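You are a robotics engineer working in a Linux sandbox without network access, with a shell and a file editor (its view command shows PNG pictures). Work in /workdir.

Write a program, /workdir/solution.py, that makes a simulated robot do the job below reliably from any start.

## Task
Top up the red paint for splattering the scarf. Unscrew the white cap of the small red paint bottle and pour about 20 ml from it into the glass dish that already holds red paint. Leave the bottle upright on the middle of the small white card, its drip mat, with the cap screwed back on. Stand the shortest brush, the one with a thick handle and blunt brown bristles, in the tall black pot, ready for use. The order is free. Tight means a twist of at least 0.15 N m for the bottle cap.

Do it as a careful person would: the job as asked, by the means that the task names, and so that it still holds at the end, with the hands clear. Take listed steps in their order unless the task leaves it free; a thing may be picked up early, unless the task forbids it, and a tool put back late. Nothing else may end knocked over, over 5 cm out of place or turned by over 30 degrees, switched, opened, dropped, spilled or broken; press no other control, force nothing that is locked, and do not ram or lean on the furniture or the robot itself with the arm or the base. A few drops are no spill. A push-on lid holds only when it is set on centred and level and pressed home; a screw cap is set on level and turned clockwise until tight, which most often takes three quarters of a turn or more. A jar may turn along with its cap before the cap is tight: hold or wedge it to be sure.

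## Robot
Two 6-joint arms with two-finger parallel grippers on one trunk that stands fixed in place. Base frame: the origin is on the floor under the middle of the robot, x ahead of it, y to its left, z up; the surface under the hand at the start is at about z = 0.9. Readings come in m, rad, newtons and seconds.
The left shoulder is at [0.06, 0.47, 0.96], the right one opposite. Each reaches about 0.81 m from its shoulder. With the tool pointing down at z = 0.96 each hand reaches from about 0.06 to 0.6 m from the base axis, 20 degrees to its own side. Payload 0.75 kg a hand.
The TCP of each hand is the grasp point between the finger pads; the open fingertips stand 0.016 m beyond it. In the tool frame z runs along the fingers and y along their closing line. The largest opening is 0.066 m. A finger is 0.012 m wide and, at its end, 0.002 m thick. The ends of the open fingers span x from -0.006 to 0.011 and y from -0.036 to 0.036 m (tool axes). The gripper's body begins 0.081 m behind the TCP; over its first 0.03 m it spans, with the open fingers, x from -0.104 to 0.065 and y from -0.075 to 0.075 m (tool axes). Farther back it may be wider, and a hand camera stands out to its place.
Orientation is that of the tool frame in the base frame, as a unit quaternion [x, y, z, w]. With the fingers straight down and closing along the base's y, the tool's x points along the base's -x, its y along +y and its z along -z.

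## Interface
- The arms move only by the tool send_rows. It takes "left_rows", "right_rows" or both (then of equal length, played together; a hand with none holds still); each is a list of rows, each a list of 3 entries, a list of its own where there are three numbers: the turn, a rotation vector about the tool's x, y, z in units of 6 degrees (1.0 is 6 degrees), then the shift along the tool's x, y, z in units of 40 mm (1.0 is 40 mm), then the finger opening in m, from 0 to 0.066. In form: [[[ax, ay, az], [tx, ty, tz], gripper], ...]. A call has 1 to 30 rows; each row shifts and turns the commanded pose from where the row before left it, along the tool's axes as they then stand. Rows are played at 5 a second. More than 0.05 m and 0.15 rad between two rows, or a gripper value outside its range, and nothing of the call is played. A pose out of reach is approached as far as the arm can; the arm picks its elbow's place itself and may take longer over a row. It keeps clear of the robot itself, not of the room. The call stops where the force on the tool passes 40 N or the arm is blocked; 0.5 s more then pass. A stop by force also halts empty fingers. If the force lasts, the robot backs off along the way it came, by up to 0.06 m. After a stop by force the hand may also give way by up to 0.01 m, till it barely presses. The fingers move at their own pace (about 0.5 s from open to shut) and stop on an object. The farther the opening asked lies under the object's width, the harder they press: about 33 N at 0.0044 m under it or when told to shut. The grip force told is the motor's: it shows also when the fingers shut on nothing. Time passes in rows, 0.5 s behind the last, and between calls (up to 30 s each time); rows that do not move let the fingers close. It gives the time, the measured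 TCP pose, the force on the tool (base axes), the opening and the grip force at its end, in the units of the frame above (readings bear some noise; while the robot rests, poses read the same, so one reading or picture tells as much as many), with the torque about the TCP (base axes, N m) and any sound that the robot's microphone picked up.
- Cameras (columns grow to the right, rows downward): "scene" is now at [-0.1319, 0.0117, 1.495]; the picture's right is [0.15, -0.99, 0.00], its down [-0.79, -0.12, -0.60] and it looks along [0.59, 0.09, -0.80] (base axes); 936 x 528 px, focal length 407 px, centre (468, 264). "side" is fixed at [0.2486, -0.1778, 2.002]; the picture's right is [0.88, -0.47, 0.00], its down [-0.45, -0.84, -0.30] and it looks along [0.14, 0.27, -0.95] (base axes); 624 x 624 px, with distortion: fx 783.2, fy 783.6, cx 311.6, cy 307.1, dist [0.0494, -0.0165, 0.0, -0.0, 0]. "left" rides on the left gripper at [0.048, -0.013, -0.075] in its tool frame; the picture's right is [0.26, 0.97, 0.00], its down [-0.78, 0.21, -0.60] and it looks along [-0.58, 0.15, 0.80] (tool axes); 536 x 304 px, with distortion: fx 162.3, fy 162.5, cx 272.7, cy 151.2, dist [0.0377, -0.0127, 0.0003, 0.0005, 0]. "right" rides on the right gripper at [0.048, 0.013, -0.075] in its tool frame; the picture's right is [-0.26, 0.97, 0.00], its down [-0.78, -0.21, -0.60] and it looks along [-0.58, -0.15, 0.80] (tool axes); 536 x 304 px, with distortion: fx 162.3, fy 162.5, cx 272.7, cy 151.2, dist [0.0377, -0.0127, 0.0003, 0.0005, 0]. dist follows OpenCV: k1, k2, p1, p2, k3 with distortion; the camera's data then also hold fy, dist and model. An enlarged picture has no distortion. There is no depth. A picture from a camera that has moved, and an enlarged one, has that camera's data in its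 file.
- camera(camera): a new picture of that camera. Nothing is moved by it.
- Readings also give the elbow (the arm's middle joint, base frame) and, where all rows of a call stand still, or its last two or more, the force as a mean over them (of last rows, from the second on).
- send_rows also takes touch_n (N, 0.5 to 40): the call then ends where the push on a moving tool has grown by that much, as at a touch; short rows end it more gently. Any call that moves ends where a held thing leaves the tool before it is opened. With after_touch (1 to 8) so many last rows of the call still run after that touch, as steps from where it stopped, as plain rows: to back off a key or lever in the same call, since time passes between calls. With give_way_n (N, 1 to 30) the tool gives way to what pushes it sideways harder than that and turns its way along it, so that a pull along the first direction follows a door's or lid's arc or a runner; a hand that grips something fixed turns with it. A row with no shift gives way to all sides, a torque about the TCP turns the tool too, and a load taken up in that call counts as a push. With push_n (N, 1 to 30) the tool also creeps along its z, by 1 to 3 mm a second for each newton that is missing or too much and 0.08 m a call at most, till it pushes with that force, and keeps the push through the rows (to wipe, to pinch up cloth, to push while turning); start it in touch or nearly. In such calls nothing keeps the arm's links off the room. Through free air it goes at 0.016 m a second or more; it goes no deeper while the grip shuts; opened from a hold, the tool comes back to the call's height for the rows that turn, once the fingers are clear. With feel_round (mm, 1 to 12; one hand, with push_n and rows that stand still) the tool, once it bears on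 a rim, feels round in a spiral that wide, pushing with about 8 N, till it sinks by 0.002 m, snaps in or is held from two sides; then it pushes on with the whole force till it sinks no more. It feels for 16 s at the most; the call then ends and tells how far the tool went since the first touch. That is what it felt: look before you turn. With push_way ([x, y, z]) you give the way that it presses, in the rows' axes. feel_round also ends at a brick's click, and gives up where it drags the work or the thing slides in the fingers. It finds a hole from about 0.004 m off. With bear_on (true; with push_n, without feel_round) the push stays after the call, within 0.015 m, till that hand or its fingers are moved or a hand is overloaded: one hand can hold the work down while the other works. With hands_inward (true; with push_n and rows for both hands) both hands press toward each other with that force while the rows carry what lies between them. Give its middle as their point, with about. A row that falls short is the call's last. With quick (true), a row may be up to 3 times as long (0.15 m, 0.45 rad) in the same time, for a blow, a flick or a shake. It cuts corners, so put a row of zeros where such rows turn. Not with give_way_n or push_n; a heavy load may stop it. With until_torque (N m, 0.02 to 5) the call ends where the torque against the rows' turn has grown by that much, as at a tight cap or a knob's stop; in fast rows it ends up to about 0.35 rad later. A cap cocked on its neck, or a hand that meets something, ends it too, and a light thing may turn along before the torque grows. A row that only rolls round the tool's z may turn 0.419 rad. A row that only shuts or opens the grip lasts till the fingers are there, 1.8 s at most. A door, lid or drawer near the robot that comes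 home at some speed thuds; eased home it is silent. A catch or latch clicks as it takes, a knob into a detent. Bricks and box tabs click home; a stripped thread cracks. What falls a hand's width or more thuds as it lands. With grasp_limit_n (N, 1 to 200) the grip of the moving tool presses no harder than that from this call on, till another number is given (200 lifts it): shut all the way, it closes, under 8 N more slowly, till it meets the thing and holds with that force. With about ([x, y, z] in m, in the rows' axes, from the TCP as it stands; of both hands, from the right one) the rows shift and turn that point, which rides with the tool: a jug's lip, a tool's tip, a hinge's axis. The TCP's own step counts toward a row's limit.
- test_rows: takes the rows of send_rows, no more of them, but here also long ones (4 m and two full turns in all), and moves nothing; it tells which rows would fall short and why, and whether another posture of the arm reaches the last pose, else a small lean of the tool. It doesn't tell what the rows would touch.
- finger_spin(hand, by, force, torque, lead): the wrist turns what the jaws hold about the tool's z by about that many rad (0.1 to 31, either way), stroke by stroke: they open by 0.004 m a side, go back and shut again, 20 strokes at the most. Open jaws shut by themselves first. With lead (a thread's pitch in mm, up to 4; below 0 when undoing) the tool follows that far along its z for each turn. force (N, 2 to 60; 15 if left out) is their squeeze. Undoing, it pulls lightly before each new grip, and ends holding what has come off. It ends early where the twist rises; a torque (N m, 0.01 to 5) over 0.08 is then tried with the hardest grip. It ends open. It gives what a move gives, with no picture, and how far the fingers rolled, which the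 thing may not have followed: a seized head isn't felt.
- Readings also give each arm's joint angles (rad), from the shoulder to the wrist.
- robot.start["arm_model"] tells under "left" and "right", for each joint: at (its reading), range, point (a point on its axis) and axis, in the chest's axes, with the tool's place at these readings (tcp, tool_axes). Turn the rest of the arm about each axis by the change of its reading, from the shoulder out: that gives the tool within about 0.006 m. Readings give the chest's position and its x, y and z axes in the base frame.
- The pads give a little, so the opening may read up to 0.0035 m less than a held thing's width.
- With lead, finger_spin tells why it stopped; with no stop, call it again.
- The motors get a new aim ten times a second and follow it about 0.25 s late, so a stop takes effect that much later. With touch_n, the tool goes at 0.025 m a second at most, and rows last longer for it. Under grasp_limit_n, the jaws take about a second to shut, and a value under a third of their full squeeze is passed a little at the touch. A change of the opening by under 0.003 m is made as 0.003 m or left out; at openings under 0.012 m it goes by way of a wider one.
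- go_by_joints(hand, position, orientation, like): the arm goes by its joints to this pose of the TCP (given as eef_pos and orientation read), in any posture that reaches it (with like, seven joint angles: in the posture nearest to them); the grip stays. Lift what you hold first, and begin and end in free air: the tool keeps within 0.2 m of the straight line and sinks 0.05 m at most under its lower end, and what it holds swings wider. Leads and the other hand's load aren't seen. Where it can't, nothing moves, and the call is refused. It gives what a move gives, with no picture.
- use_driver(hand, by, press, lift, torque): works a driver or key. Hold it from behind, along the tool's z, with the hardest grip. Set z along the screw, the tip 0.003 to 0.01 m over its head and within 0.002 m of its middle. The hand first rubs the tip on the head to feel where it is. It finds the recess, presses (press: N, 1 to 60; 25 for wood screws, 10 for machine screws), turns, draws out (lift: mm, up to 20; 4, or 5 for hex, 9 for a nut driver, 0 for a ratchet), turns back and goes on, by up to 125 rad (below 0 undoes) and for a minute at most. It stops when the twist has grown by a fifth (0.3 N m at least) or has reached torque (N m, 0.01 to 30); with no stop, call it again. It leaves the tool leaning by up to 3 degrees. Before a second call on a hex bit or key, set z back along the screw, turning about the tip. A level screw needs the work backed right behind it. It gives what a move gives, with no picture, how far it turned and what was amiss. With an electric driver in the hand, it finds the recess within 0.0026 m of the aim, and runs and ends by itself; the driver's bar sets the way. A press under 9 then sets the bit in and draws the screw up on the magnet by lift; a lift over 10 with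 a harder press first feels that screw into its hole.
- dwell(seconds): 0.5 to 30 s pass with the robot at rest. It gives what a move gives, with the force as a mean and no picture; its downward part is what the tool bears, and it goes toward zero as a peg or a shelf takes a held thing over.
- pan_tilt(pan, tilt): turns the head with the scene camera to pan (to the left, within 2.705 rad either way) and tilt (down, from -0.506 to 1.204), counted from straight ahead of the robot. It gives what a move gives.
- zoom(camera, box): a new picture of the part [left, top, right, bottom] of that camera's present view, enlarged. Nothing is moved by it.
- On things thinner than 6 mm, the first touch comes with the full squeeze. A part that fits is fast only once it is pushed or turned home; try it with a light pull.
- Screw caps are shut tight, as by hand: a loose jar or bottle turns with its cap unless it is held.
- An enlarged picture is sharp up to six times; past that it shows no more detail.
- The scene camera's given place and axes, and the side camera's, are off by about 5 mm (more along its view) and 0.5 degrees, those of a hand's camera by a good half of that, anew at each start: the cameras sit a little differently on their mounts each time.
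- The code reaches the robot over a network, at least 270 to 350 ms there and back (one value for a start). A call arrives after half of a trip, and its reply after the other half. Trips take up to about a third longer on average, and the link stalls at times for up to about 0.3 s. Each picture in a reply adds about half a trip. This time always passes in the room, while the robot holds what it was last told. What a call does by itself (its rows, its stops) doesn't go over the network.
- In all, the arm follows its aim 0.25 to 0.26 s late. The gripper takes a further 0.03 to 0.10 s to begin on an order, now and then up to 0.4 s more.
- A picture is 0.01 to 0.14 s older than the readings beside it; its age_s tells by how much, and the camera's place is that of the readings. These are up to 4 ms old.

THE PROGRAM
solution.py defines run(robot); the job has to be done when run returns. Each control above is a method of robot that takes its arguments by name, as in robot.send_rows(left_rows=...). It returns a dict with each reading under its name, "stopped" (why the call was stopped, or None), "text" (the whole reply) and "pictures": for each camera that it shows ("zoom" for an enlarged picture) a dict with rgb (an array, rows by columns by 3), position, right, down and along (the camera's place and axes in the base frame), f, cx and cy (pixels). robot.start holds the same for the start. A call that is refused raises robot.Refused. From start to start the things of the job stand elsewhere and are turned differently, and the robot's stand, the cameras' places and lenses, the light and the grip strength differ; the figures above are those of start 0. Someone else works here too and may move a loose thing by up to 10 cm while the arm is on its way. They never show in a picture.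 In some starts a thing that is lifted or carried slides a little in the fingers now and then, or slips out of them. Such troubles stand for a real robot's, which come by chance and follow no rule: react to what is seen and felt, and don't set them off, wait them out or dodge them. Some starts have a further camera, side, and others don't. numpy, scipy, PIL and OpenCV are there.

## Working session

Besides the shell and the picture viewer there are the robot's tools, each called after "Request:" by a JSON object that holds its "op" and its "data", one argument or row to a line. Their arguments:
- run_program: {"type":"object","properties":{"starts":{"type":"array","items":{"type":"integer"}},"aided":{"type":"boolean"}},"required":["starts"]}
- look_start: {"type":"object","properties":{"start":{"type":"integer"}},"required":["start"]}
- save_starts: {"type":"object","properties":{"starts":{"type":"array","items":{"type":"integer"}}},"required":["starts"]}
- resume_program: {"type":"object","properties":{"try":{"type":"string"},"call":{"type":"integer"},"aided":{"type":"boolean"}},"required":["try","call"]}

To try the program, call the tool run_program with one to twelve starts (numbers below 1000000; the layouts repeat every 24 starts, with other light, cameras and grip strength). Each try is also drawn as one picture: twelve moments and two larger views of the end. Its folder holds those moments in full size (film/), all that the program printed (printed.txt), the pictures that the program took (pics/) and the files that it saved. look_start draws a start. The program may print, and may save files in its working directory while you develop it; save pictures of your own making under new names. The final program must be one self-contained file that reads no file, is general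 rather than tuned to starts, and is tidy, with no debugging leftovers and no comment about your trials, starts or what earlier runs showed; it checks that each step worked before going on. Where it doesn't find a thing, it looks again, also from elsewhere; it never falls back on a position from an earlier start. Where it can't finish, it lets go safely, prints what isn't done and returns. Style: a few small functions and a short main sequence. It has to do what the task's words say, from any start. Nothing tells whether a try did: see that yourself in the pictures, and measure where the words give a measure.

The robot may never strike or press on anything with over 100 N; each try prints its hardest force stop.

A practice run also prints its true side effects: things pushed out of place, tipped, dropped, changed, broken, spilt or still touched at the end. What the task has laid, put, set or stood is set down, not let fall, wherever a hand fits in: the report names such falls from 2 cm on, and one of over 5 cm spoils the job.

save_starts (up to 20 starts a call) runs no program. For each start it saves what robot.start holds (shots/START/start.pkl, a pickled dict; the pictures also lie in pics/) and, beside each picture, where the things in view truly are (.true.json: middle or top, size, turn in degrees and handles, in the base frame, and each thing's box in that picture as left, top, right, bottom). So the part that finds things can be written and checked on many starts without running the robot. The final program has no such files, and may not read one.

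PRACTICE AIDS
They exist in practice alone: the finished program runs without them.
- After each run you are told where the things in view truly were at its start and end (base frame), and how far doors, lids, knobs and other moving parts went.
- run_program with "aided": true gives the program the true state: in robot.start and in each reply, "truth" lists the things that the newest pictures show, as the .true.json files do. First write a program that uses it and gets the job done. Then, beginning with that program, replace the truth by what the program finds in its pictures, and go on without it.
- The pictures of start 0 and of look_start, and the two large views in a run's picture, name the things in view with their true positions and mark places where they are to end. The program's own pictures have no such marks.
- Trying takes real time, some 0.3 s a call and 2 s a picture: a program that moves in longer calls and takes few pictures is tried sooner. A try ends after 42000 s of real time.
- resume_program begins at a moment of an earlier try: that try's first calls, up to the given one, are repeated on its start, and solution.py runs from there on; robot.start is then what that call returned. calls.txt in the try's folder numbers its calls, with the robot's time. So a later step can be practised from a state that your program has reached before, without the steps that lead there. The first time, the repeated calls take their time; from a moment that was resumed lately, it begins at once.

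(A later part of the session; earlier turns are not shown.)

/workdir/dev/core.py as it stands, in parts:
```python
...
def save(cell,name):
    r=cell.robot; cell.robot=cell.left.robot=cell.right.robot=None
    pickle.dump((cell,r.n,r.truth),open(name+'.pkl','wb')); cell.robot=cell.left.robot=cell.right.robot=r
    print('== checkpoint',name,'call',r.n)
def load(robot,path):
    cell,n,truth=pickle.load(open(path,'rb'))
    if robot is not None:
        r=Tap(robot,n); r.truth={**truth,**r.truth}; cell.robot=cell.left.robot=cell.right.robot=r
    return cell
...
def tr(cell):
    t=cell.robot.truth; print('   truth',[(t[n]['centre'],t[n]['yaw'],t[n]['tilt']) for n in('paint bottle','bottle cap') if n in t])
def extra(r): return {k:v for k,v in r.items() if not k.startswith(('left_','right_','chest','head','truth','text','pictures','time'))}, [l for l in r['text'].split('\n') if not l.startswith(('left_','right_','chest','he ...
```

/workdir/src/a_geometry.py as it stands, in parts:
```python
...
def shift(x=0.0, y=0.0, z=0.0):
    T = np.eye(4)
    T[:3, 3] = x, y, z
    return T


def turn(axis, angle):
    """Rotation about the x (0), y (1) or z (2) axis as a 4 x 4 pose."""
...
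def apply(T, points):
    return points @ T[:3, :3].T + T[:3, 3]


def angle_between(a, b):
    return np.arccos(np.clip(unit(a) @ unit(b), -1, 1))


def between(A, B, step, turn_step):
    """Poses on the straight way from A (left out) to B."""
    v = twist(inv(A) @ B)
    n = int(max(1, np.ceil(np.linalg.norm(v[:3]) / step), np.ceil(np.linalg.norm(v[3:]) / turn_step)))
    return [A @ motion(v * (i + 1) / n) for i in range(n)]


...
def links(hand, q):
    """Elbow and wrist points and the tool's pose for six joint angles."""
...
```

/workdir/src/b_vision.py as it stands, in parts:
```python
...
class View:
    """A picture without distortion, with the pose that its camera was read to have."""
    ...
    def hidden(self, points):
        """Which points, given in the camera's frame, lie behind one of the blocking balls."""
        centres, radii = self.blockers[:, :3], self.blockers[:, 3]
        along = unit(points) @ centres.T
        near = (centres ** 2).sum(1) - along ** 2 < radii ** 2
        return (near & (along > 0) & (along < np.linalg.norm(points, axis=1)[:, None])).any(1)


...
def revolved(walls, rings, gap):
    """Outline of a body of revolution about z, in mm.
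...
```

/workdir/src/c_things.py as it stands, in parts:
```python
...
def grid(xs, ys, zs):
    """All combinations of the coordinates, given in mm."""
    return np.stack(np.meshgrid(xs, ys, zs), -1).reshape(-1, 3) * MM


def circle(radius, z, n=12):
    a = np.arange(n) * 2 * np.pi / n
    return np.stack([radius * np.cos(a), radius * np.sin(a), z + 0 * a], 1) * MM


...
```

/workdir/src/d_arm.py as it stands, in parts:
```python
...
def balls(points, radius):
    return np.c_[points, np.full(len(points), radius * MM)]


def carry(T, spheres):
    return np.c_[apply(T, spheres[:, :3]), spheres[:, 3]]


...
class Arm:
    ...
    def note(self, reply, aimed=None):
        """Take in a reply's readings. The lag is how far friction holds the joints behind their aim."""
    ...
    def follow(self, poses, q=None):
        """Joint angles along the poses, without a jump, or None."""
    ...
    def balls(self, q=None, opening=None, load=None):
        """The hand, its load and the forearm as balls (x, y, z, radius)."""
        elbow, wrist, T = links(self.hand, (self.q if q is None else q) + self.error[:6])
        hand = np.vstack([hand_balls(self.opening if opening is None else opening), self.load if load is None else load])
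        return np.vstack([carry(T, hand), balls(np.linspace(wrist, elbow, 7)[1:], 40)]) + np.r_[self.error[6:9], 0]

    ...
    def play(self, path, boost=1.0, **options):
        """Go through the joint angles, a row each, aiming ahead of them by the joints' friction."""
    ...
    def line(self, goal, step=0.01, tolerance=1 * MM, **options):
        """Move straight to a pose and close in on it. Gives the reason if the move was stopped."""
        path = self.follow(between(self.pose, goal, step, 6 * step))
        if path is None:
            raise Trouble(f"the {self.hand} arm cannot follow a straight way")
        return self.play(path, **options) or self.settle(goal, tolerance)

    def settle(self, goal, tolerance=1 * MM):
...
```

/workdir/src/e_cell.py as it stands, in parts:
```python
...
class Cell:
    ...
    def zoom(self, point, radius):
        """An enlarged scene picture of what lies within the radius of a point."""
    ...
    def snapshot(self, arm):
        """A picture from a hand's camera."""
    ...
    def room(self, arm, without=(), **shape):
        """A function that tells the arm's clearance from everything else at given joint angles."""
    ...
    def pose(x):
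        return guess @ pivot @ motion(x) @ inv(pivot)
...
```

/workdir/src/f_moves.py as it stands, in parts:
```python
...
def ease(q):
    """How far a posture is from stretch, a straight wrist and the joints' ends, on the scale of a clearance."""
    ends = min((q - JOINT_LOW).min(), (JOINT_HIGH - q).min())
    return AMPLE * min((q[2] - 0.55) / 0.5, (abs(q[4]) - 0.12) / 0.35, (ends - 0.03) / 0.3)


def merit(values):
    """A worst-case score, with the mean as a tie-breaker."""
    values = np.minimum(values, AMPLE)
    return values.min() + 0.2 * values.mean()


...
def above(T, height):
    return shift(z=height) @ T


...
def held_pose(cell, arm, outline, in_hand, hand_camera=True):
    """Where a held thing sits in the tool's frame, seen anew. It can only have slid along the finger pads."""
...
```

```bash
cd /workdir; cat src/e_cell.py
```

```text
# ---------------------------------------------------------------- the work place

CYLINDERS = {"pot": (0.041, 0.126), "dish": (0.035, 0.037), "bottle": (0.018, 0.1)}
LANDMARKS = ("card", "pot", "dish", "bottle")
CLUTTER_HEIGHT = 0.17
HEAD_SPREAD = np.array([0.005, 0.005, 0.008, 0.012, 0.012, 0.012])
ARM_SPREAD = np.r_[np.array([1, 0.5, 0.5, 2.5, 2, 3]) * DEG, np.array([6, 3, 3, 2, 2, 3.5]) * MM, [0.25 * DEG] * 3]


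def gaps(spheres, cylinders):
    """Distances between balls and upright cylinders (x, y, radius, top)."""
    side = np.linalg.norm(spheres[:, None, :2] - cylinders[:, :2], axis=2) - cylinders[:, 2]
    over = spheres[:, 2:3] - cylinders[:, 3]
    return np.where((side > 0) & (over > 0), np.hypot(side, over), np.maximum(side, over)) - spheres[:, 3:]


def ball_gap(a, b):
    return (cdist(a[:, :3], b[:, :3]) - a[:, 3:] - b[:, 3]).min()


class Cell:
    """The robot and what it knows about the table."""

    def __init__(self, robot):
        self.robot, self.rng = robot, np.random.default_rng(1)
        self.left, self.right = self.arms = Arm(robot, "left"), Arm(robot, "right")
        self.head = np.zeros(6)
        self.places, self.clutter = {"table edge": shift(0.15, 0, TABLE)}, np.zeros((0, 4))
        self.camera = None

    def other(self, arm):
        return self.right if arm is self.left else self.left

    def aim_head(self, pan, tilt):
        self.robot.pan_tilt(pan=pan, tilt=tilt)
        self.camera = View(self.robot.camera(camera="scene")["pictures"]["scene"])

    def block(self, view, arms):
        view.blockers = carry(inv(view.pose), np.vstack([arm.balls()[:, :4] for arm in arms])) + [0, 0, 0, 2 * MM]
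        return view

    def zoom(self, point, radius):
        """An enlarged scene picture of what lies within the radius of a point."""
        self.camera.pose = self.camera.read @ motion(self.head)
        middle = self.camera.project(np.array(point, float))
        half = self.camera.f * radius / np.linalg.norm(point - self.camera.pose[:3, 3])
        half = np.minimum(max(half, 45) * np.array([1.77, 1]), self.camera.size / 2)
        middle = np.clip(middle, half, self.camera.size - half)
        box = np.r_[middle - half, middle + half].round().astype(int).tolist()
        view = View(self.robot.zoom(camera="scene", box=box)["pictures"]["zoom"])
        view.pose = view.read @ motion(self.head)
        return self.block(view, self.arms)

    def snapshot(self, arm):
        """A picture from a hand's camera."""
        arm.note(self.robot.dwell(seconds=0.5))
        view = View(self.robot.camera(camera=arm.hand)["pictures"][arm.hand])
        view.pose = arm.camera_pose(arm.q, view.read, arm.error)
        self.block(view, self.arms)
        view.blockers = view.blockers[view.blockers[:, 2] > view.blockers[:, 3] + 5 * MM]
        return view

    def obstacles(self, without=()):
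        """The table and the things on it as upright cylinders."""
        found = [[*(self.places["table edge"] @ shift(100))[:2, 3], 100, TABLE]]
        for name, place in self.places.items():
            if name in CYLINDERS and name not in without:
                found.append([*place[:2, 3], CYLINDERS[name][0], TABLE + CYLINDERS[name][1]])
            elif name == "brush" and name not in without:
                found.extend([x, y, 0.009, z] for x, y, z in apply(place, grid(np.linspace(-68, 68, 9), 0, 16)))
        return np.vstack([found, self.clutter])

    def room(self, arm, without=(), **shape):
        """A function that tells the arm's clearance from everything else at given joint angles."""
        cylinders, others = self.obstacles(without), self.other(arm).balls()

        def clearance(q):
            spheres = arm.balls(q, **shape)
            return min(gaps(spheres, cylinders).min(), ball_gap(spheres, others))
        return clearance

    def route(self, arm, goal, without=(), margin=0.025):
        """Joint angles, a row apart, on a free way to the goal: direct, or else by raised or random postures."""
        clearance = self.room(arm, without)

        def leg(a, b):
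            n = int(np.ceil(max(abs(b - a) @ [0.7, 0.7, 0.45, 0.15, 0.2, 0] / 0.04, abs(b - a).sum() / 0.13, 1)))
            return list(np.linspace(a, b, n + 1)[1:])

        def raised(q):
            return q + self.rng.normal([0, -0.2, -0.1, 0, 0, 0], [0.15, 0.25, 0.25, 0.3, 0.3, 0.3])
        ends = [(arm.pose_at(q)[:3, 3], clearance(q)) for q in (arm.q, goal)]

        def free(q):
            point = arm.pose_at(q)[:3, 3]
            need = min(margin, *(max(gap, 0) * 0.8 + 0.1 * np.linalg.norm(point - end) - 2 * MM for end, gap in ends))
            return (q > JOINT_LOW).all() and (q < JOINT_HIGH).all() and q[2] > 0.4 and point[0] > 0.1 and clearance(q) > need
        for attempt in range(300):
            vias = [[], [raised((arm.q + goal) / 2)], [raised(arm.q), raised(goal)]][attempt and 1 + attempt % 2]
            stops = [arm.q, *vias, goal]
            path = [q for a, b in zip(stops, stops[1:]) for q in leg(a, b)]
            if all(free(q) for q in vias + path[::4] + path):
                return path
        raise Trouble(f"the {arm.hand} arm finds no free way")

    def travel(self, arm, goal, without=()):
        """Take the arm to the joint angles through free air."""
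        if arm.play(self.route(arm, goal, without)):
            raise Trouble(f"the {arm.hand} arm was stopped on its way")

    def park(self, *arms):
        for arm in arms or self.arms:
            goal = min(arm.postures(tool_pose([0.25, -0.5 * SIGN[arm.hand], 1.16], 0, np.pi / 2)), key=lambda q: abs(q[3]))
            if abs(goal - arm.q).max() > 0.15:
                self.travel(arm, goal)


def fit_pose(outline, views, guess, spread, reach, pivot=np.eye(4)):
    """Fit a thing's pose to pictures, letting it shift and turn about the pivot. Gives it with the edges' support."""
    def pose(x):
        return guess @ pivot @ motion(x) @ inv(pivot)
    sightings = [(view, outline, lambda x, view=view: inv(view.pose) @ pose(x)) for view in views]
    x, roll = np.zeros(6), min(max(spread[3:]), 8 * DEG)
    for share in (1, 0.4):
        matches = [m for sighting in sightings for m in overlay_matches([sighting], x, reach * share, roll * share)]
        x = refine(sightings, solve(matches, x, spread, 2), spread, (7, 4, 2.5, 2))
    return pose(x), support(sightings, x)


def on_table(name):
    """How freely a thing that rests on the table may shift and turn in a fit."""
    return np.array([0.02, 0.02, 1e-6, 1e-6, 1e-6, 0.2 if name in YAWS else 1e-6])


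def close_up(cell, name, place):
    return cell.zoom(place[:3, 3] + UP * CYLINDERS.get(name, (0, 0))[1] / 2, 0.095)


def search(cell, view, maps, name):
    """The pose of a thing in a scene picture, confirmed by its outline in an enlarged one, or None."""
    found, best, zooms = None, 0.33, []
    for guess, score in candidates(view, maps, name):
        if score > best:
            if not zooms or np.linalg.norm((guess - zooms[-1][0])[:2, 3]) > 0.03:
                zooms.append((guess, close_up(cell, name, guess)))
            place, held = fit_pose(OUTLINES[name], [zooms[-1][1]], guess, on_table(name), 40)
            if score * held > best:
                found, best = place, score * held
    return found


def find_clutter(cell, view, maps):
    """Whatever else stands on the table, as tall thin cylinders."""
    known = [np.c_[np.tile([x, y], (5, 1)), np.linspace(TABLE, top, 5), [radius + 0.015] * 5]
             for x, y, radius, top in cell.obstacles()[1:]]
    view.blockers = np.vstack([view.blockers, carry(inv(view.pose), np.vstack(known))])
    points = apply(inv(view.pose), WORK_AREA)
    odd = sample(np.maximum(maps["bare"], maps["white"]), view.pixels(points)) < 0.4
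    odd &= view.inside(view.pixels(points)) & (apply(inv(cell.places["table edge"]), WORK_AREA)[:, 0] > 0.02)
    odd[odd] = ~view.hidden(points[odd] * 1.1)
    odd = odd.reshape(-1, len(np.unique(WORK_AREA[:, 0]))).astype(np.uint8)
    odd = cv2.erode(odd, np.ones((4, 4), np.uint8))[::3, ::3] > 0
    spots = WORK_AREA.reshape(-1, len(np.unique(WORK_AREA[:, 0])), 3)[::3, ::3][odd]
    return np.c_[spots[:, :2], np.tile([0.012, TABLE + CLUTTER_HEIGHT], (len(spots), 1))]


def survey(cell, names):
    """Find the things anew with the scene camera."""
    view = cell.zoom([0.47, -0.03, TABLE], 0.33)
    maps = colour_maps(view)
    for name in names:
        place = search(cell, view, maps, name)
        if place is None:
            raise Trouble(f"the {name} was not found")
        cell.places[name] = place
    cell.clutter = np.zeros((0, 4))
    cell.clutter = find_clutter(cell, view, maps)
    cell.mid = view


# ---------------------------------------------------------------- calibration

def lookouts(cell, arm, count):
    """Well spread postures high over the table from which the hand's camera sees the landmarks."""
    camera = View(cell.robot.start["pictures"][arm.hand])
    mount = inv(Arm(cell.robot, arm.hand).read) @ camera.read
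    camera.blockers = carry(inv(mount), hand_balls(OPEN)[:2 * len(FINGER)]) + [0, 0, 0, 8 * MM]
    marks = np.array([cell.places[name][:3, 3] for name in LANDMARKS])
    good = []
    for _ in range(20000):
        point = cell.rng.uniform([0.2, -0.3, 1.06], [0.5, 0.3, 1.2])
        heading, pitch, roll = cell.rng.uniform([-0.7, 0.3, -3], [0.7, 1.7, 3])
        T = tool_pose(point, bearing(arm.hand, point) + heading, pitch, roll)
        seen = apply(inv(T @ mount), marks)
        shows = (seen[:, 2] > 0) & camera.inside(camera.pixels(seen), 60) & ~camera.hidden(seen)
        if shows[0] and shows.sum() >= 3 and seen[0, 2] < 0.33 and apply(T, GRIPPER_BODY[:, :3])[:, 2].min() > 1.08:
            good += [q for q in arm.postures(T) if q[4] > 0.25 and abs(q[3]) < 1.4 and q[2] > 0.9]
        if len(good) >= 40:
            break
    good, chosen = np.array(good), []
    for _ in range(min(count, len(good))):
        apart = cdist(good * [1, 1, 1, 1, 1, 0.5], np.array(chosen or [good.mean(0)]) * [1, 1, 1, 1, 1, 0.5]).min(1)
        chosen.append(good[apart.argmax()])
    return sorted(chosen, key=lambda q: q[5])


def adjust(cell, zooms, shots):
    """Fit the errors of the head and the arms and the landmarks' places to all pictures at once."""
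    first = {name: 36 + 3 * i for i, name in enumerate(LANDMARKS)}
    spread = np.r_[HEAD_SPREAD, ARM_SPREAD, ARM_SPREAD, [0.05, 0.05, 0.1], [0.05, 0.05, 1e-6] * 3]
    x = np.r_[cell.head, cell.left.error, cell.right.error, np.zeros(12)]

    def place(name, x):
        dx, dy, yaw = x[first[name]:][:3]
        return cell.places[name] @ shift(dx, dy) @ turn(2, yaw)

    def sighting(view, name, camera):
        return view, OUTLINES[name], lambda x: inv(camera(x)) @ place(name, x)
    sightings = [sighting(view, name, lambda x, view=view: view.read @ motion(x[:6])) for name, view in zooms.items()]
    matches = edge_matches(sightings, x, 4)
    for arm, q, view in shots:
        at = 6 + 15 * cell.arms.index(arm)
        rough = [sighting(view, name, lambda x, view=view: view.read @ motion(x[:6])) for name in zooms]
        seen = [sighting(view, name, lambda x, a=arm, q=q, view=view, at=at: a.camera_pose(q, view.read, x[at:at + 15]))
                for name in zooms]
        alone = [(view, outline, lambda y, pose=pose: pose(np.r_[y, x[6:]])) for _, outline, pose in rough]
        loose, y = np.array([0.008] * 3 + [0.04] * 3), np.zeros(6)
        y = refine(alone, solve(overlay_matches(alone, y, 50, 7 * DEG), y, loose * [0.3, 0.3, 0.3, 1, 1, 1], 2), loose)
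        if support(alone, y) > 0.35:
            matches += [(view, s[2], *m[2:]) for s, m in zip(seen, edge_matches(alone, y, 3))]
            sightings += seen
    for noise in (10, 3, 1):
        x = solve(matches, x, spread, noise)
    x = refine(sightings, x, spread, (6, 4, 2.5, 2))
    cell.head, cell.left.error, cell.right.error = x[:6], x[6:21], x[21:36]
    fit = support(sightings, x)
    for name in zooms:
        cell.places[name] = place(name, x)
    return fit


def calibrate(cell):
    zooms = {name: close_up(cell, name, cell.places[name]) for name in LANDMARKS}
    adjust(cell, zooms, [])
    shots = []
    for arm in cell.arms:
        for q in lookouts(cell, arm, 6):
            cell.travel(arm, q)
            view = cell.snapshot(arm)
            shots.append((arm, arm.q, view))
        cell.park(arm)
    cell.debug = zooms, shots, dict(cell.places), cell.head.copy()
    return adjust(cell, zooms, shots)
```

```bash
cd /workdir; cat src/f_moves.py src/g_bottle.py; cat dev/core.py; cat solution.py; cat dev/pm.py
```

```text
# ---------------------------------------------------------------- choosing poses, picking and placing

AMPLE = 0.03


def ease(q):
    """How far a posture is from stretch, a straight wrist and the joints' ends, on the scale of a clearance."""
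    ends = min((q - JOINT_LOW).min(), (JOINT_HIGH - q).min())
    return AMPLE * min((q[2] - 0.55) / 0.5, (abs(q[4]) - 0.12) / 0.35, (ends - 0.03) / 0.3)


def merit(values):
    """A worst-case score, with the mean as a tie-breaker."""
    values = np.minimum(values, AMPLE)
    return values.min() + 0.2 * values.mean()


def best_way(cell, arm, ways, without=(), **shape):
    """Of several ways (lists of poses) the roomiest one: its score, itself and the joint angles at its start."""
    clearance, best = cell.room(arm, without, **shape), (0, None, None)
    for way in ways:
        for q in arm.postures(way[0]):
            path = arm.follow([T for a, b in zip(way, way[1:]) for T in between(a, b, 0.03, 0.2)], q)
            if path is None or abs(q[3]) > 1.9:
                continue
            eases = [ease(p) for p in [q] + path]
            if merit(eases + [AMPLE] * len(eases)) > best[0]:
                score = merit(eases + [clearance(p) for p in [q] + path]) - 1e-3 * (abs(q[3]) + 0.3 * abs(q[5]))
                best = max(best, (score, way, q), key=lambda b: b[0])
    return best


def above(T, height):
    return shift(z=height) @ T


def behind(T, distance):
    return T @ shift(z=-distance)


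def look_at(cell, arm, name, reach=30):
    """Locate a thing that rests on the table with a hand's camera, near where it is thought to be."""
    place, held = fit_pose(OUTLINES[name], [cell.snapshot(arm)], cell.places[name], on_table(name), reach)
    print("   look", name, (twist(inv(cell.places[name]) @ place) * 1e3).round(1), round(held, 2))
    if held > 0.5:
        cell.places[name] = place
    return held > 0.5


def held_pose(cell, arm, outline, in_hand, hand_camera=True):
    """Where a held thing sits in the tool's frame, seen anew. It can only have slid along the finger pads."""
    views = [cell.snapshot(arm)] * hand_camera + [cell.zoom(arm.pose[:3, 3], 0.09)]
    spread = np.array([0.008, 0.0005, 0.008, 0.005, 0.15, 0.005])
    pose, held = fit_pose(outline, views, arm.pose @ in_hand, spread, 30, inv(in_hand))
    print("   held", (twist(inv(arm.pose) @ pose @ inv(in_hand)) * 1e3).round(1), round(held, 2))
    return inv(arm.pose) @ pose, held


# ---------------------------------------------------------------- the bottle

BOTTLE_BALLS = balls(grid(0, 0, [18, 34, 50, 66, 82]), 18)
CAP_GRIP, BODY_GRIP = 0.089, 0.04


def cap_grips(arm, place, pitch, roll):
    """Tool poses that hold the cap of a bottle standing at the place."""
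    point = place[:3, 3] + UP * CAP_GRIP
    return [tool_pose(point, bearing(arm.hand, point) + off, pitch, roll) for off in np.arange(-60, 61, 15) * DEG]


def plan_carry(cell, target):
    """The arm and the ways by which to take the bottle by its cap and stand it at the target."""
    plans = []
    for arm in cell.arms:
        for pitch in np.array([80, 65, 50, 35]) * DEG:
            for roll in (0, np.pi):
                grips = cap_grips(arm, cell.places["bottle"], pitch, roll)
                take = best_way(cell, arm, [[behind(T, 0.07), T, above(T, 0.04)] for T in grips], ["bottle"], opening=0.056)
                grips = cap_grips(arm, target, pitch, roll)
                put = best_way(cell, arm, [[above(T, 0.04), T, behind(T, 0.07)] for T in grips], ["bottle"], opening=0.056)
                plans.append((min(take[0], put[0]) + 0.002 * pitch, arm, take, put))
    return max(plans, key=lambda plan: plan[0])


def body_grip(place, heading):
    return tool_pose(place[:3, 3] + UP * BODY_GRIP, heading, 0.03)


def plan_work_spot(cell):
    """A free spot near the table's edge where the left hand can hold the body and the right one turn the cap."""
    edge, plans = cell.places["table edge"], []
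    for y in np.arange(-0.2, 0.06, 0.02):
        spot = shift(*(edge @ shift(0.04, y - edge[1, 3]))[:3, 3])
        ways = [[behind(T, 0.06), T] for T in (body_grip(spot, heading) for heading in np.arange(-40, 11, 10) * DEG)]
        hold = best_way(cell, cell.left, ways, ["bottle"], opening=OPEN)
        top = tool_pose(spot[:3, 3] + UP * CAP_GRIP, 0, np.pi / 2)
        spin = best_way(cell, cell.right, [[above(top, 0.08), top]], ["bottle"], opening=OPEN)
        free = gaps(carry(spot, BOTTLE_BALLS + [0, 0, 0, 0.02]), cell.obstacles(["bottle"])[1:]).min()
        plans.append((min(hold[0], spin[0], free) + 0.3 * (hold[0] + spin[0]), spot, hold))
    return max(plans, key=lambda plan: plan[0])


import glob as _g
for _f in sorted(_g.glob('/workdir/src/*.py')):
    exec(compile(open(_f).read(), _f, 'exec'))
import pickle
np.set_printoptions(precision=4, suppress=True, linewidth=170)
def draw(view, items, color=(0,255,0), base=None):
    v=view.rgb[...,::-1].copy() if base is None else base
    for outline,T in items:
        for a in expected_edges(view,outline,T)[1]: cv2.circle(v,tuple(np.round(a*8).astype(int)),8,color,-1,cv2.LINE_AA,3)
    return v
import time as _time
NM={'card':'blank gift card','pot':'brush pot','dish':'red paint dish','bottle':'paint bottle','brush':'stencil brush'}
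class Tap:
    """counts calls, keeps the newest truth"""
    def __init__(s,robot,n=0): s._r=robot; s.n=n; s.start=robot.start; s.Refused=robot.Refused; s.truth={}; s.last=None; s._t(robot.start)
    def _t(s,r):
        seen=set()
        for t in r.get('truth',[]):
            if t['name'] not in seen: s.truth[t['name']]=t; seen.add(t['name'])
    def __getattr__(s,k):
        if k.startswith('_'): raise AttributeError(k)
        f=getattr(s._r,k)
        def g(**kw):
            s.n+=1; r=f(**kw); s._t(r); s.last=r
            if r.get('stopped'): print(f'   [{s.n}] {k} stopped:',str(r['stopped'])[:200])
            return r
        return g
def save(cell,name):
    r=cell.robot; cell.robot=cell.left.robot=cell.right.robot=None
    pickle.dump((cell,r.n,r.truth),open(name+'.pkl','wb')); cell.robot=cell.left.robot=cell.right.robot=r
    print('== checkpoint',name,'call',r.n)
def load(robot,path):
    cell,n,truth=pickle.load(open(path,'rb'))
    if robot is not None:
        r=Tap(robot,n); r.truth={**truth,**r.truth}; cell.robot=cell.left.robot=cell.right.robot=r
    return cell
def errs(cell):
    return {n:((p[:2,3]-cell.robot.truth[NM[n]]['centre'][:2])*1e3).round(1).tolist() for n,p in cell.places.items() if NM.get(n) in cell.robot.truth}
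def rep(cell,arm,tag):
    r=cell.robot; print(tag,r.n,'pos',(arm.pose[:3,3]*1e3).round(1),'q5',arm.q[5],'open',arm.opening,r.last.get(arm.hand+'_grip_force'),'F',r.last.get(arm.hand+'_ft_force'),'M',r.last.get(arm.hand+'_moment'))
def tr(cell):
    t=cell.robot.truth; print('   truth',[(t[n]['centre'],t[n]['yaw'],t[n]['tilt']) for n in('paint bottle','bottle cap') if n in t])
def extra(r): return {k:v for k,v in r.items() if not k.startswith(('left_','right_','chest','head','truth','text','pictures','time'))}, [l for l in r['text'].split('\n') if not l.startswith(('left_','right_','chest','head','time_s','truth'))]
import sys; sys.path.insert(0,'/workdir/dev')
from core import *
def run(robot):
    cell=load(robot,'/workdir/runs/016_start1/spun.pkl'); L,R=cell.arms; robot=cell.robot
    for i in range(4):
        R.line(above(R.pose,[.003,.005,.012,.02][i]),tolerance=.01); L.note(robot.last); rep(cell,R,'up'); rep(cell,L,'   L'); 
        cell.snapshot(R); tr(cell)
    cell.zoom(L.pose[:3,3]+UP*.05,.05); cell.snapshot(L)
    R.line(shift(0,-.12,-.02)@R.pose,tolerance=.01)
    cell.zoom(L.pose[:3,3]+UP*.04,.05); cell.snapshot(L); cell.snapshot(R); tr(cell)
    r=robot.camera(camera='scene'); print([t for t in r['truth'] if 'bottle' in t['name'] or 'red' in t['name']])
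    save(cell,'off')
import sys,glob,cv2; from mont import mont
d=sys.argv[1]; fs=sorted(glob.glob(f'/workdir/runs/{d}/pics/*.png'))
if len(sys.argv)>2:
    a,b=[int(x) for x in sys.argv[2].split(':')]; fs=[f for f in fs if a<=int(f.split('/')[-1].split('_')[0])<=b]
if len(sys.argv)>3 and sys.argv[3]!='all': fs=[f for f in fs if any(k in f for k in sys.argv[3].split(','))]
w=int(sys.argv[4]) if len(sys.argv)>4 else 536
ims=[cv2.imread(f) for f in fs]; ims=[cv2.resize(i,(w,int(w*i.shape[0]/i.shape[1])),interpolation=cv2.INTER_AREA) for i in ims]
cv2.imwrite('/workdir/dev/m.png',mont(ims,max(1,1650//w),1,[f.split('/')[-1][:-4] for f in fs])); print(len(fs))
```

View /workdir/start0/pics/000_scene.png

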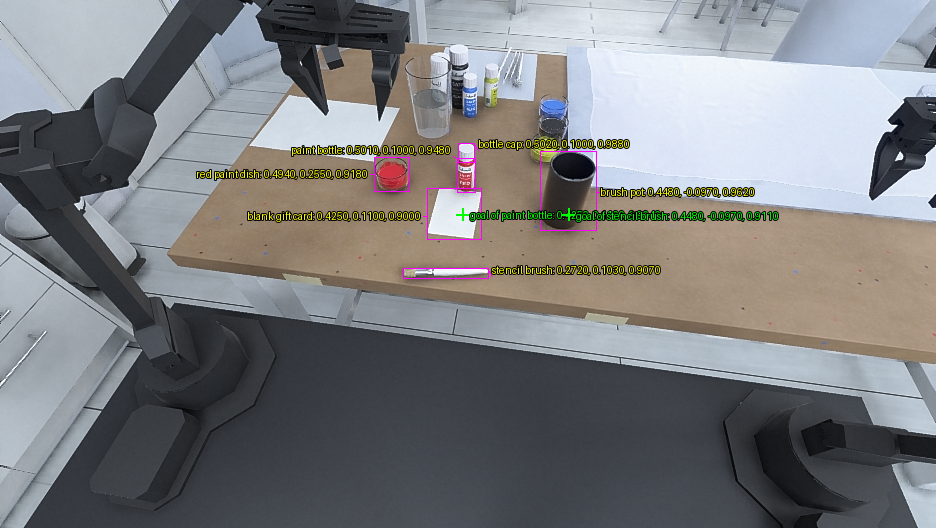

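```bash
cd /workdir; ls runs; ls shots/0; cat shots/0/pics/*scene*.true.json | head -c 3000; cd dev; python pm.py 017_start1; cat ../runs/017_start1/printed.txt
```

```text
003_start0
004_start0
005_start18
005_start2
006_start18
007_start0
007_start1
007_start10
007_start11
007_start14
007_start17
007_start19
007_start21
007_start22
007_start4
007_start5
007_start9
008_start0
009_start0
010_start9
011_start1
011_start3
012_start0
012_start1
012_start10
012_start11
012_start2
012_start3
012_start4
012_start5
012_start6
012_start7
012_start8
012_start9
013_start1
014_start1
015_start1
016_start1
017_start1
pics
start.pkl
{"time_s": 0.0, "things": [{"name": "paint bottle", "centre": [0.501, 0.1, 0.948], "size": [0.034, 0.034, 0.094], "yaw": -90.0, "tilt": 1, "foot_top_z": [0.9, 0.995], "box": [457, 158, 475, 192]}, {"name": "red paint dish", "centre": [0.494, 0.255, 0.918], "size": [0.069, 0.069, 0.036], "yaw": 154.0, "tilt": 0, "foot_top_z": [0.9, 0.936], "box": [374, 157, 409, 191]}, {"name": "blank gift card", "centre": [0.425, 0.11, 0.9], "size": [0.127, 0.089, 0.001], "yaw": 0.0, "tilt": 0, "foot_top_z": [0.9, 0.901], "box": [427, 188, 481, 239]}, {"name": "stencil brush", "centre": [0.272, 0.103, 0.907], "size": [0.147, 0.016, 0.016], "yaw": 101.0, "tilt": 1, "foot_top_z": [0.897, 0.916], "box": [403, 268, 488, 278]}, {"name": "brush pot", "centre": [0.448, -0.097, 0.962], "size": [0.08, 0.08, 0.125], "yaw": -63.0, "tilt": 0, "foot_top_z": [0.9, 1.025], "box": [540, 151, 596, 230]}, {"name": "bottle cap", "centre": [0.502, 0.1, 0.988], "size": [0.03, 0.03, 0.022], "yaw": -90.0, "tilt": 1, "foot_top_z": [0.977, 1.0], "box": [458, 143, 474, 162]}]}11
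up 209 pos [288.  -73.9 996. ] q5 -2.484 open 0.0288 32.0 F [-5.6, -7.2, -6.1] M [0.25, -0.19, -0.02]
   L 209 pos [288.3 -73.2 943.1] q5 -0.866 open 0.0288 29.8 F [0.7, -1.8, -1.3] M [0.04, 0.11, 0.18]
   truth [([0.285, -0.073, 0.949], -66.0, 1), ([0.285, -0.073, 0.994], -131.0, 1)]
up 212 pos [ 288.2  -73.6 1002.3] q5 -2.484 open 0.0288 31.6 F [-3.4, -6.8, -8.6] M [0.22, -0.18, 0.04]
   L 212 pos [288.1 -73.3 943.3] q5 -0.866 open 0.0288 29.6 F [0.9, -0.5, -0.7] M [0.06, 0.05, 0.02]
   truth [([0.285, -0.073, 0.949], -66.0, 1), ([0.285, -0.073, 1.0], -131.0, 1)]
up 215 pos [ 287.8  -73.5 1015.3] q5 -2.482 open 0.0288 32.0 F [-0.3, -1.2, -9.1] M [0.26, -0.08, 0.0]
   L 215 pos [287.9 -73.5 943.2] q5 -0.866 open 0.0288 29.8 F [0.5, -1.2, -1.9] M [0.04, 0.06, 0.03]
   truth [([0.285, -0.073, 0.949], -66.0, 1), ([0.284, -0.073, 1.013], -131.0, 1)]
up 218 pos [ 288.2  -73.1 1039.5] q5 -2.482 open 0.0288 32.0 F [-2.5, -4.9, -8.7] M [0.27, -0.06, 0.0]
   L 218 pos [287.8 -73.5 943.4] q5 -0.866 open 0.0288 29.8 F [0.3, -0.6, -2.0] M [0.05, 0.07, 0.01]
   truth [([0.285, -0.073, 0.949], -66.0, 1), ([0.284, -0.072, 1.037], -131.0, 2)]
   truth [([0.285, -0.073, 0.95], -66.0, 1), ([0.285, -0.193, 1.021], -131.0, 2)]
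[{'name': 'paint bottle', 'centre': [0.285, -0.073, 0.95], 'size': [0.034, 0.034, 0.094], 'yaw': -66.0, 'tilt': 1, 'foot_top_z': [0.902, 0.998]}, {'name': 'red paint dish', 'centre': [0.369, 0.02, 0.918], 'size': [0.069, 0.069, 0.036], 'yaw': -17.0, 'tilt': 0, 'foot_top_z': [0.9, 0.936]}, {'name': 'bottle cap', 'centre': [0.285, -0.193, 1.021], 'size': [0.03, 0.03, 0.022], 'yaw': -131.0, 'tilt': 2, 'foot_top_z': [1.01, 1.033]}]
== checkpoint off call 230
```

View /workdir/dev/m.png

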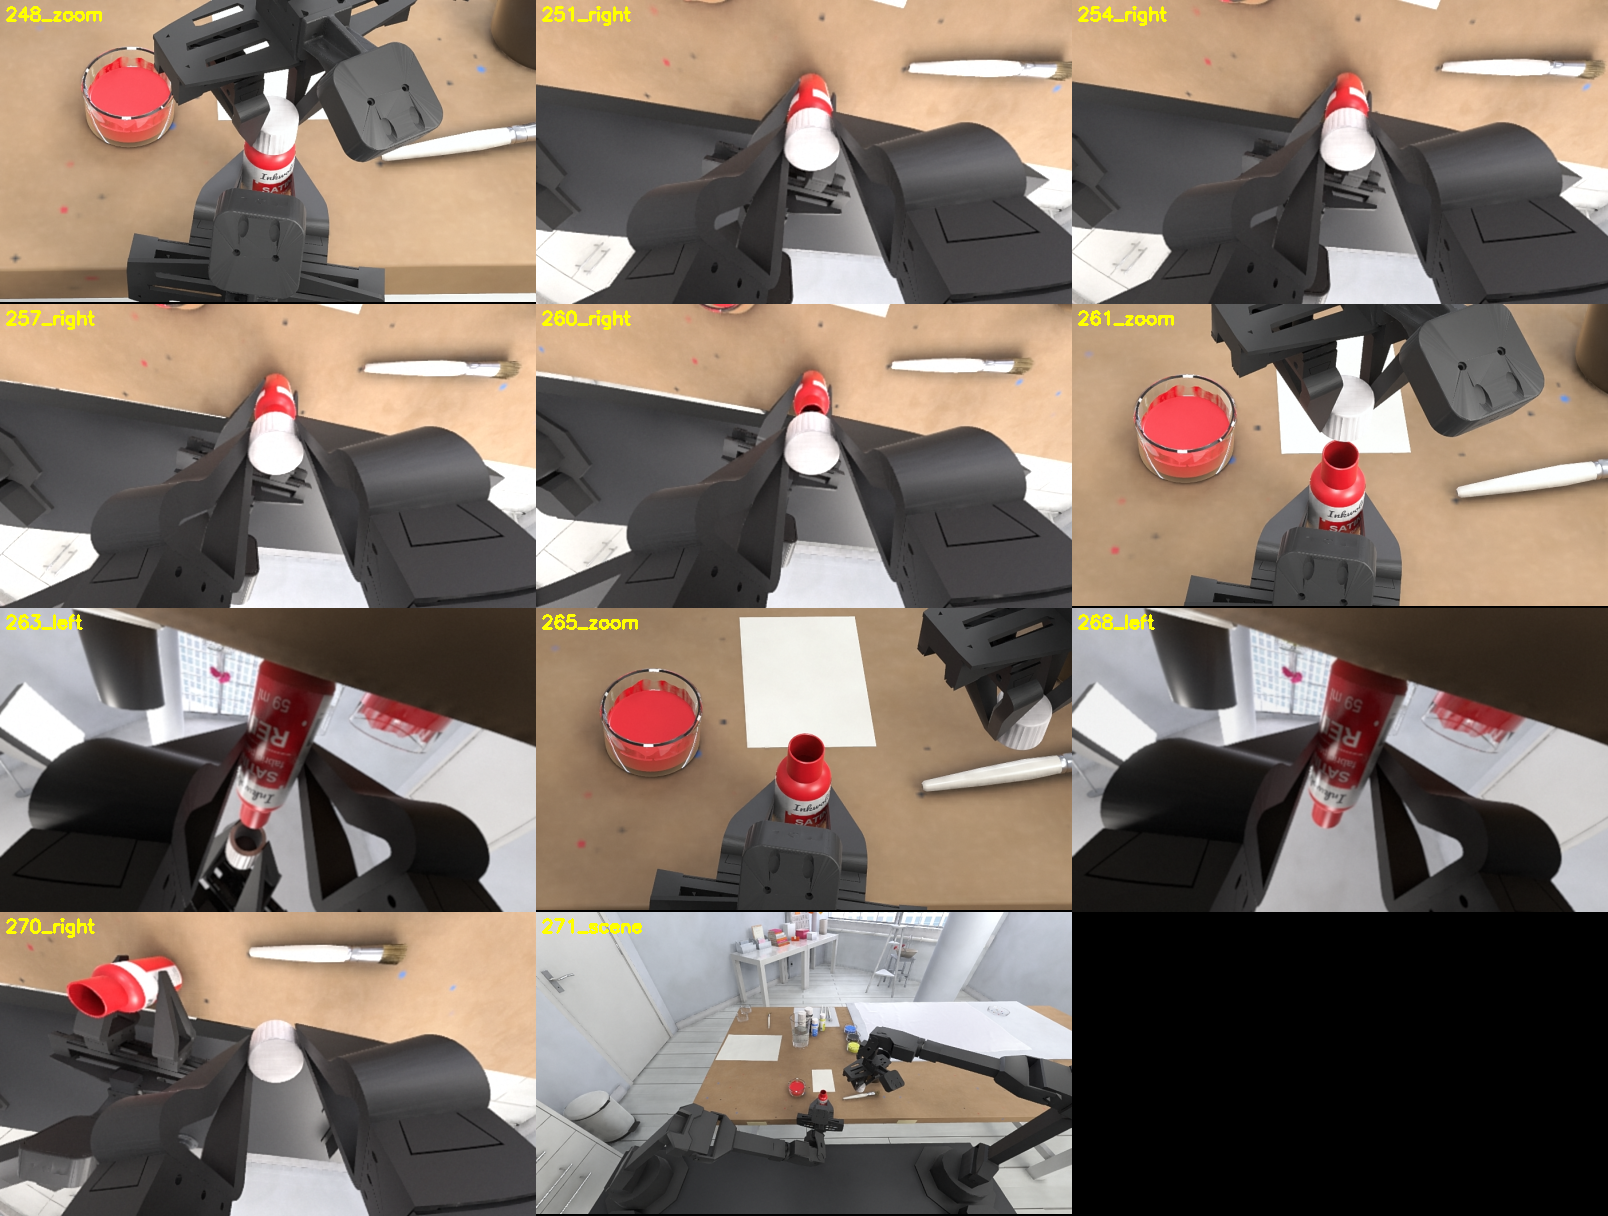

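```bash
cd /workdir/dev; ls ../runs/017_start1/pics | tail -30; cat ../runs/017_start1/pics/265_zoom.json; cat > t8.py <<'E'
from core import *
import json
def pic(path):
    j=json.load(open(path+'.json')); 
    j=j.get('camera',j)
    d={k:(np.array(v) if isinstance(v,list) else v) for k,v in j.items()}
    d['rgb']=cv2.imread(path+'.png')[...,::-1].copy(); return d
if __name__=='__main__':
    cell=load(None,'/workdir/runs/017_start1/off.pkl')
    print(cell.places, cell.left.pose, cell.left.q, cell.right.q)
    im=cv2.imread('/workdir/runs/017_start1/pics/265_zoom.png'); print(im.shape)
    cv2.imwrite('m.png',cv2.resize(im[80:400,90:560],None,fx=3,fy=3,interpolation=cv2.INTER_CUBIC))
E
python t8.py
```

```text
248_zoom.json
248_zoom.png
251_right.json
251_right.png
254_right.json
254_right.png
257_right.json
257_right.png
260_right.json
260_right.png
261_zoom.json
261_zoom.png
263_left.json
263_left.png
265_zoom.json
265_zoom.png
268_left.json
268_left.png
270_right.json
270_right.png
271_scene.json
271_scene.png
{"position": [-0.1215, -0.0001, 1.5094], "right": [-0.0017, -1.0, 0.0], "down": [-0.6826, 0.0012, -0.7308], "along": [0.7308, -0.0013, -0.6826], "f": 1962.8, "cx": 275.0, "cy": -51.9, "age_s": 0.028}{'table edge': array([[ 1.    ,  0.003 ,  0.    ,  0.2436],
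       [-0.003 ,  1.    ,  0.    , -0.398 ],
       [-0.    , -0.    ,  1.    ,  0.9   ],
       [ 0.    ,  0.    ,  0.    ,  1.    ]]), 'card': array([[ 1.    ,  0.0035,  0.    ,  0.4277],
       [-0.0035,  1.    ,  0.    , -0.0908],
       [-0.    , -0.    ,  1.    ,  0.9   ],
       [ 0.    ,  0.    ,  0.    ,  1.    ]]), 'pot': array([[ 1.    , -0.    , -0.    ,  0.4455],
       [ 0.    ,  1.    , -0.    , -0.3087],
       [ 0.    ,  0.    ,  1.    ,  0.9   ],
       [ 0.    ,  0.    ,  0.    ,  1.    ]]), 'dish': array([[ 1.    , -0.    ,  0.    ,  0.3721],
       [ 0.    ,  1.    , -0.    ,  0.0193],
       [-0.    ,  0.    ,  1.    ,  0.9   ],
       [ 0.    ,  0.    ,  0.    ,  1.    ]]), 'bottle': array([[ 1.    , -0.    ,  0.    ,  0.2896],
       [ 0.    ,  1.    , -0.    , -0.073 ],
       [-0.    ,  0.    ,  1.    ,  0.9   ],
       [ 0.    ,  0.    ,  0.    ,  1.    ]]), 'brush': array([[ 0.1768,  0.9842, -0.    ,  0.3383],
       [-0.9842,  0.1768,  0.    , -0.2331],
       [ 0.    , -0.    ,  1.    ,  0.9   ],
       [ 0.    ,  0.    ,  0.    ,  1.    ]])} [[-0.0256  0.1805  0.9832  0.2878]
 [-0.0006  0.9836 -0.1806 -0.0738]
 [-0.9997 -0.0052 -0.0251  0.9438]
 [ 0.      0.      0.      1.    ]] [ 1.484  0.819  1.361  1.489 -1.311 -0.866] [ 0.874 -0.035  1.724  0.049  1.403 -2.662]
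(528, 936, 3)
```

View /workdir/dev/m.png

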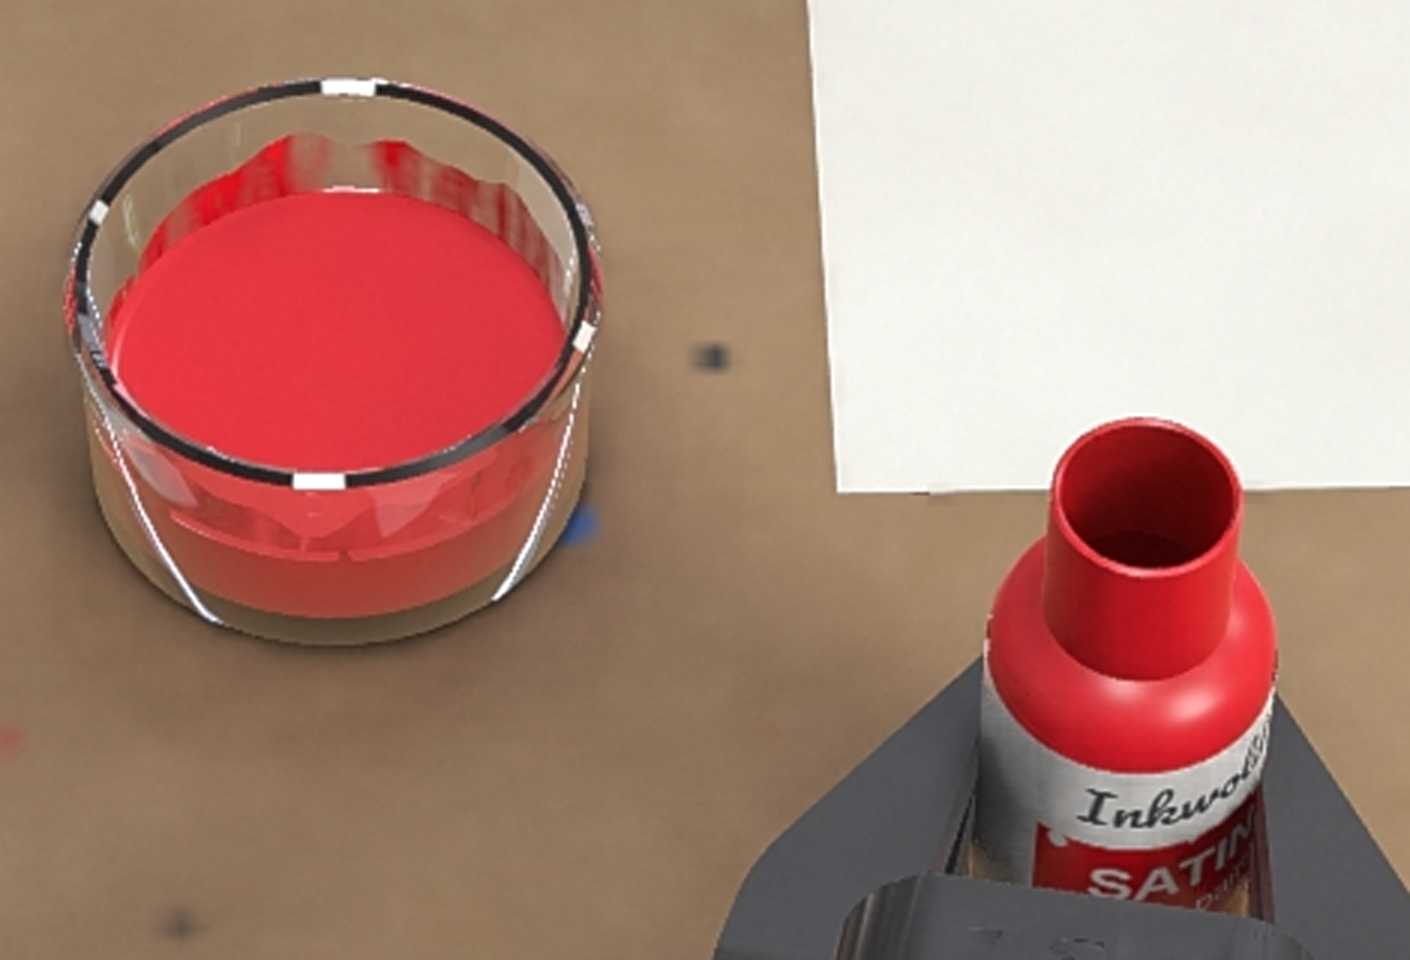

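```bash
cd /workdir; cat > src/h_pour.py <<'E'
# ---------------------------------------------------------------- pouring

OPEN_BOTTLE = revolved([(17.2, 5, 17.2, 65), (10.6, 78, 10.6, 93)], [(10.6, 94, 1), (17, 65.6, 0), (16.1, 1, 0)], 3)
OPEN_BOTTLE_BALLS = np.vstack([balls(circle(12, 5, 8), 5), balls(grid(0, 0, [18, 34, 50, 62]), 17.5), balls(grid(0, 0, 86), 12)])
LIP = shift(0.01, 0, 0.094)


def pour_pose(dish, heading, lean, tilt):
    """The bottle tilted towards heading + lean, with its lip over the dish."""
    height = np.interp(tilt / DEG, [0, 45, 60, 70, 80, 100], [150, 98, 80, 70, 63, 58]) * MM
    return shift(*dish[:3, 3]) @ turn(2, heading + lean) @ shift(-0.008, 0, height) @ turn(1, tilt) @ inv(LIP) @ turn(2, -lean)


def far_wall(dish, eye, heights):
    """Points on the far half of the dish's inner wall, by height and direction."""
    away = np.arctan2(*(dish[:2, 3] - eye[:2])[::-1]) + np.linspace(-50, 50, 41) * DEG
    radii = 0.031 + 0 * heights
    return dish[:3, 3] + np.stack([np.outer(radii, np.cos(away)), np.outer(radii, np.sin(away)), np.outer(heights, 1 + 0 * away)], 2)


def plan_pour(cell, in_hand):
    arm, dish, plans = cell.left, cell.places["dish"], []
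    clearance, eye = cell.room(arm, ["bottle"]), View.__new__(View)
    wall = apply(inv(cell.camera.pose), far_wall(dish, cell.camera.pose[:3, 3], np.array([0.018, 0.026])).reshape(-1, 3))
    for heading in np.arange(-75, 46, 15) * DEG:
        for lean in np.arange(-60, 61, 15) * DEG:
            way = [arm.pose] + [pour_pose(dish, heading, lean, t * DEG) @ inv(in_hand) for t in (0, 25, 45, 60, 80, 95)]
            path = arm.follow([T for a, b in zip(way, way[1:]) for T in between(a, b, 0.03, 0.2)])
            if path:
                eye.blockers = carry(inv(cell.camera.pose), arm.balls(path[-3]))
                seen = 1 - eye.hidden(wall).mean()
                plans.append((merit([ease(q) for q in path] + [2 * clearance(q) for q in path] + [AMPLE * seen]), heading, lean, seen, min(map(ease,path)), min(map(clearance,path))))
    for p in sorted(plans)[-8:]: print(np.array(p) / [MM, DEG, DEG, 1, MM, MM])
    return max(plans)[1:3]
E
cat > solution.py <<'E'
import sys; sys.path.insert(0,'/workdir/dev')
from core import *
def run(robot):
    cell=load(robot,'/workdir/runs/017_start1/off.pkl'); L,R=cell.arms; robot=cell.robot
    L.note(robot.dwell(seconds=.5)); print(L.grip,R.grip)
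    B=inv(L.pose)@shift(*L.pose[:2,3],0.9025)@turn(2,np.arctan2(L.pose[1,2],L.pose[0,2]))
    B,h=held_pose(cell,L,OPEN_BOTTLE,B); print(B)
    L.load=carry(B,OPEN_BOTTLE_BALLS)
    R.line(shift(0,-.08,0)@R.pose,tolerance=.01)
    L.line(above(L.pose,.055),tolerance=.01)
    heading,lean=plan_pour(cell,B); dish=cell.places['dish']
    def to(t): return pour_pose(dish,heading,lean,t*DEG)@inv(B)
    z=lambda: cell.zoom(dish[:3,3]+UP*.04,.04)
    z()
    L.line(to(0),tolerance=.01); z()
    L.play(L.follow([to(t) for t in range(3,46,3)])); L.settle(to(45),.002); z(); cell.snapshot(L)
    B,h=held_pose(cell,L,OPEN_BOTTLE,B); print(B)
    save(cell,'p45'); pickle.dump((B,heading,lean),open('pour.pkl','wb'))
    last=45
    for t in (50,55,60,63,66,68,70,72,74,76,78,80):
        L.play(L.follow([to(s) for s in np.arange(last+1,t+1)])); last=t
        t0=robot.last['time_s']; T=L.pose@B
        print(t,robot.n,t0,'tilt',angle_between(T[:3,2],UP)/DEG,'lip',(L.pose@B@inv(to(t)@B))[:3,3]*0+(L.pose[:3,3]-to(t)[:3,3])*1e3, extra(robot.last))
        z(); r=robot.dwell(seconds=2); z(); tr(cell)
    cell.snapshot(L)
    L.play(L.follow([to(t) for t in range(77,0,-3)])); z()
    print(robot.last['text'])
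    save(cell,'poured')
E
cd dev; python - <<'E'
from core import *
cell=load(None,'/workdir/runs/017_start1/off.pkl'); L,R=cell.arms
B=inv(L.pose)@shift(*L.pose[:2,3],0.9025)@turn(2,np.arctan2(L.pose[1,2],L.pose[0,2]))
L.load=carry(B,OPEN_BOTTLE_BALLS)
q=L.follow([above(L.pose,.055)])[0]; L.q=q; L.read=links('left',q)[2]
import time; t=time.time(); print(plan_pour(cell,B),time.time()-t)
E
```

```text
[  8.8432 -45.     -60.       0.122   15.774    4.0506]
[  9.7619 -15.      60.       0.1585   7.3984   4.0506]
[ 11.6923 -30.     -15.       0.3415   6.5736   4.0506]
[ 12.3914 -30.     -30.       0.4878   7.1504   4.0506]
[ 13.3833   0.     -60.       0.5854  15.3335   4.0506]
[13.418  15.     60.      0.5366 24.8385  4.0506]
[ 13.4581 -15.     -60.       0.4878  24.2705   4.0506]
[13.4732  0.     60.      0.5732 33.0168  4.0506]
(np.float64(0.0), np.float64(1.0471975511965976)) 0.43549227714538574
```

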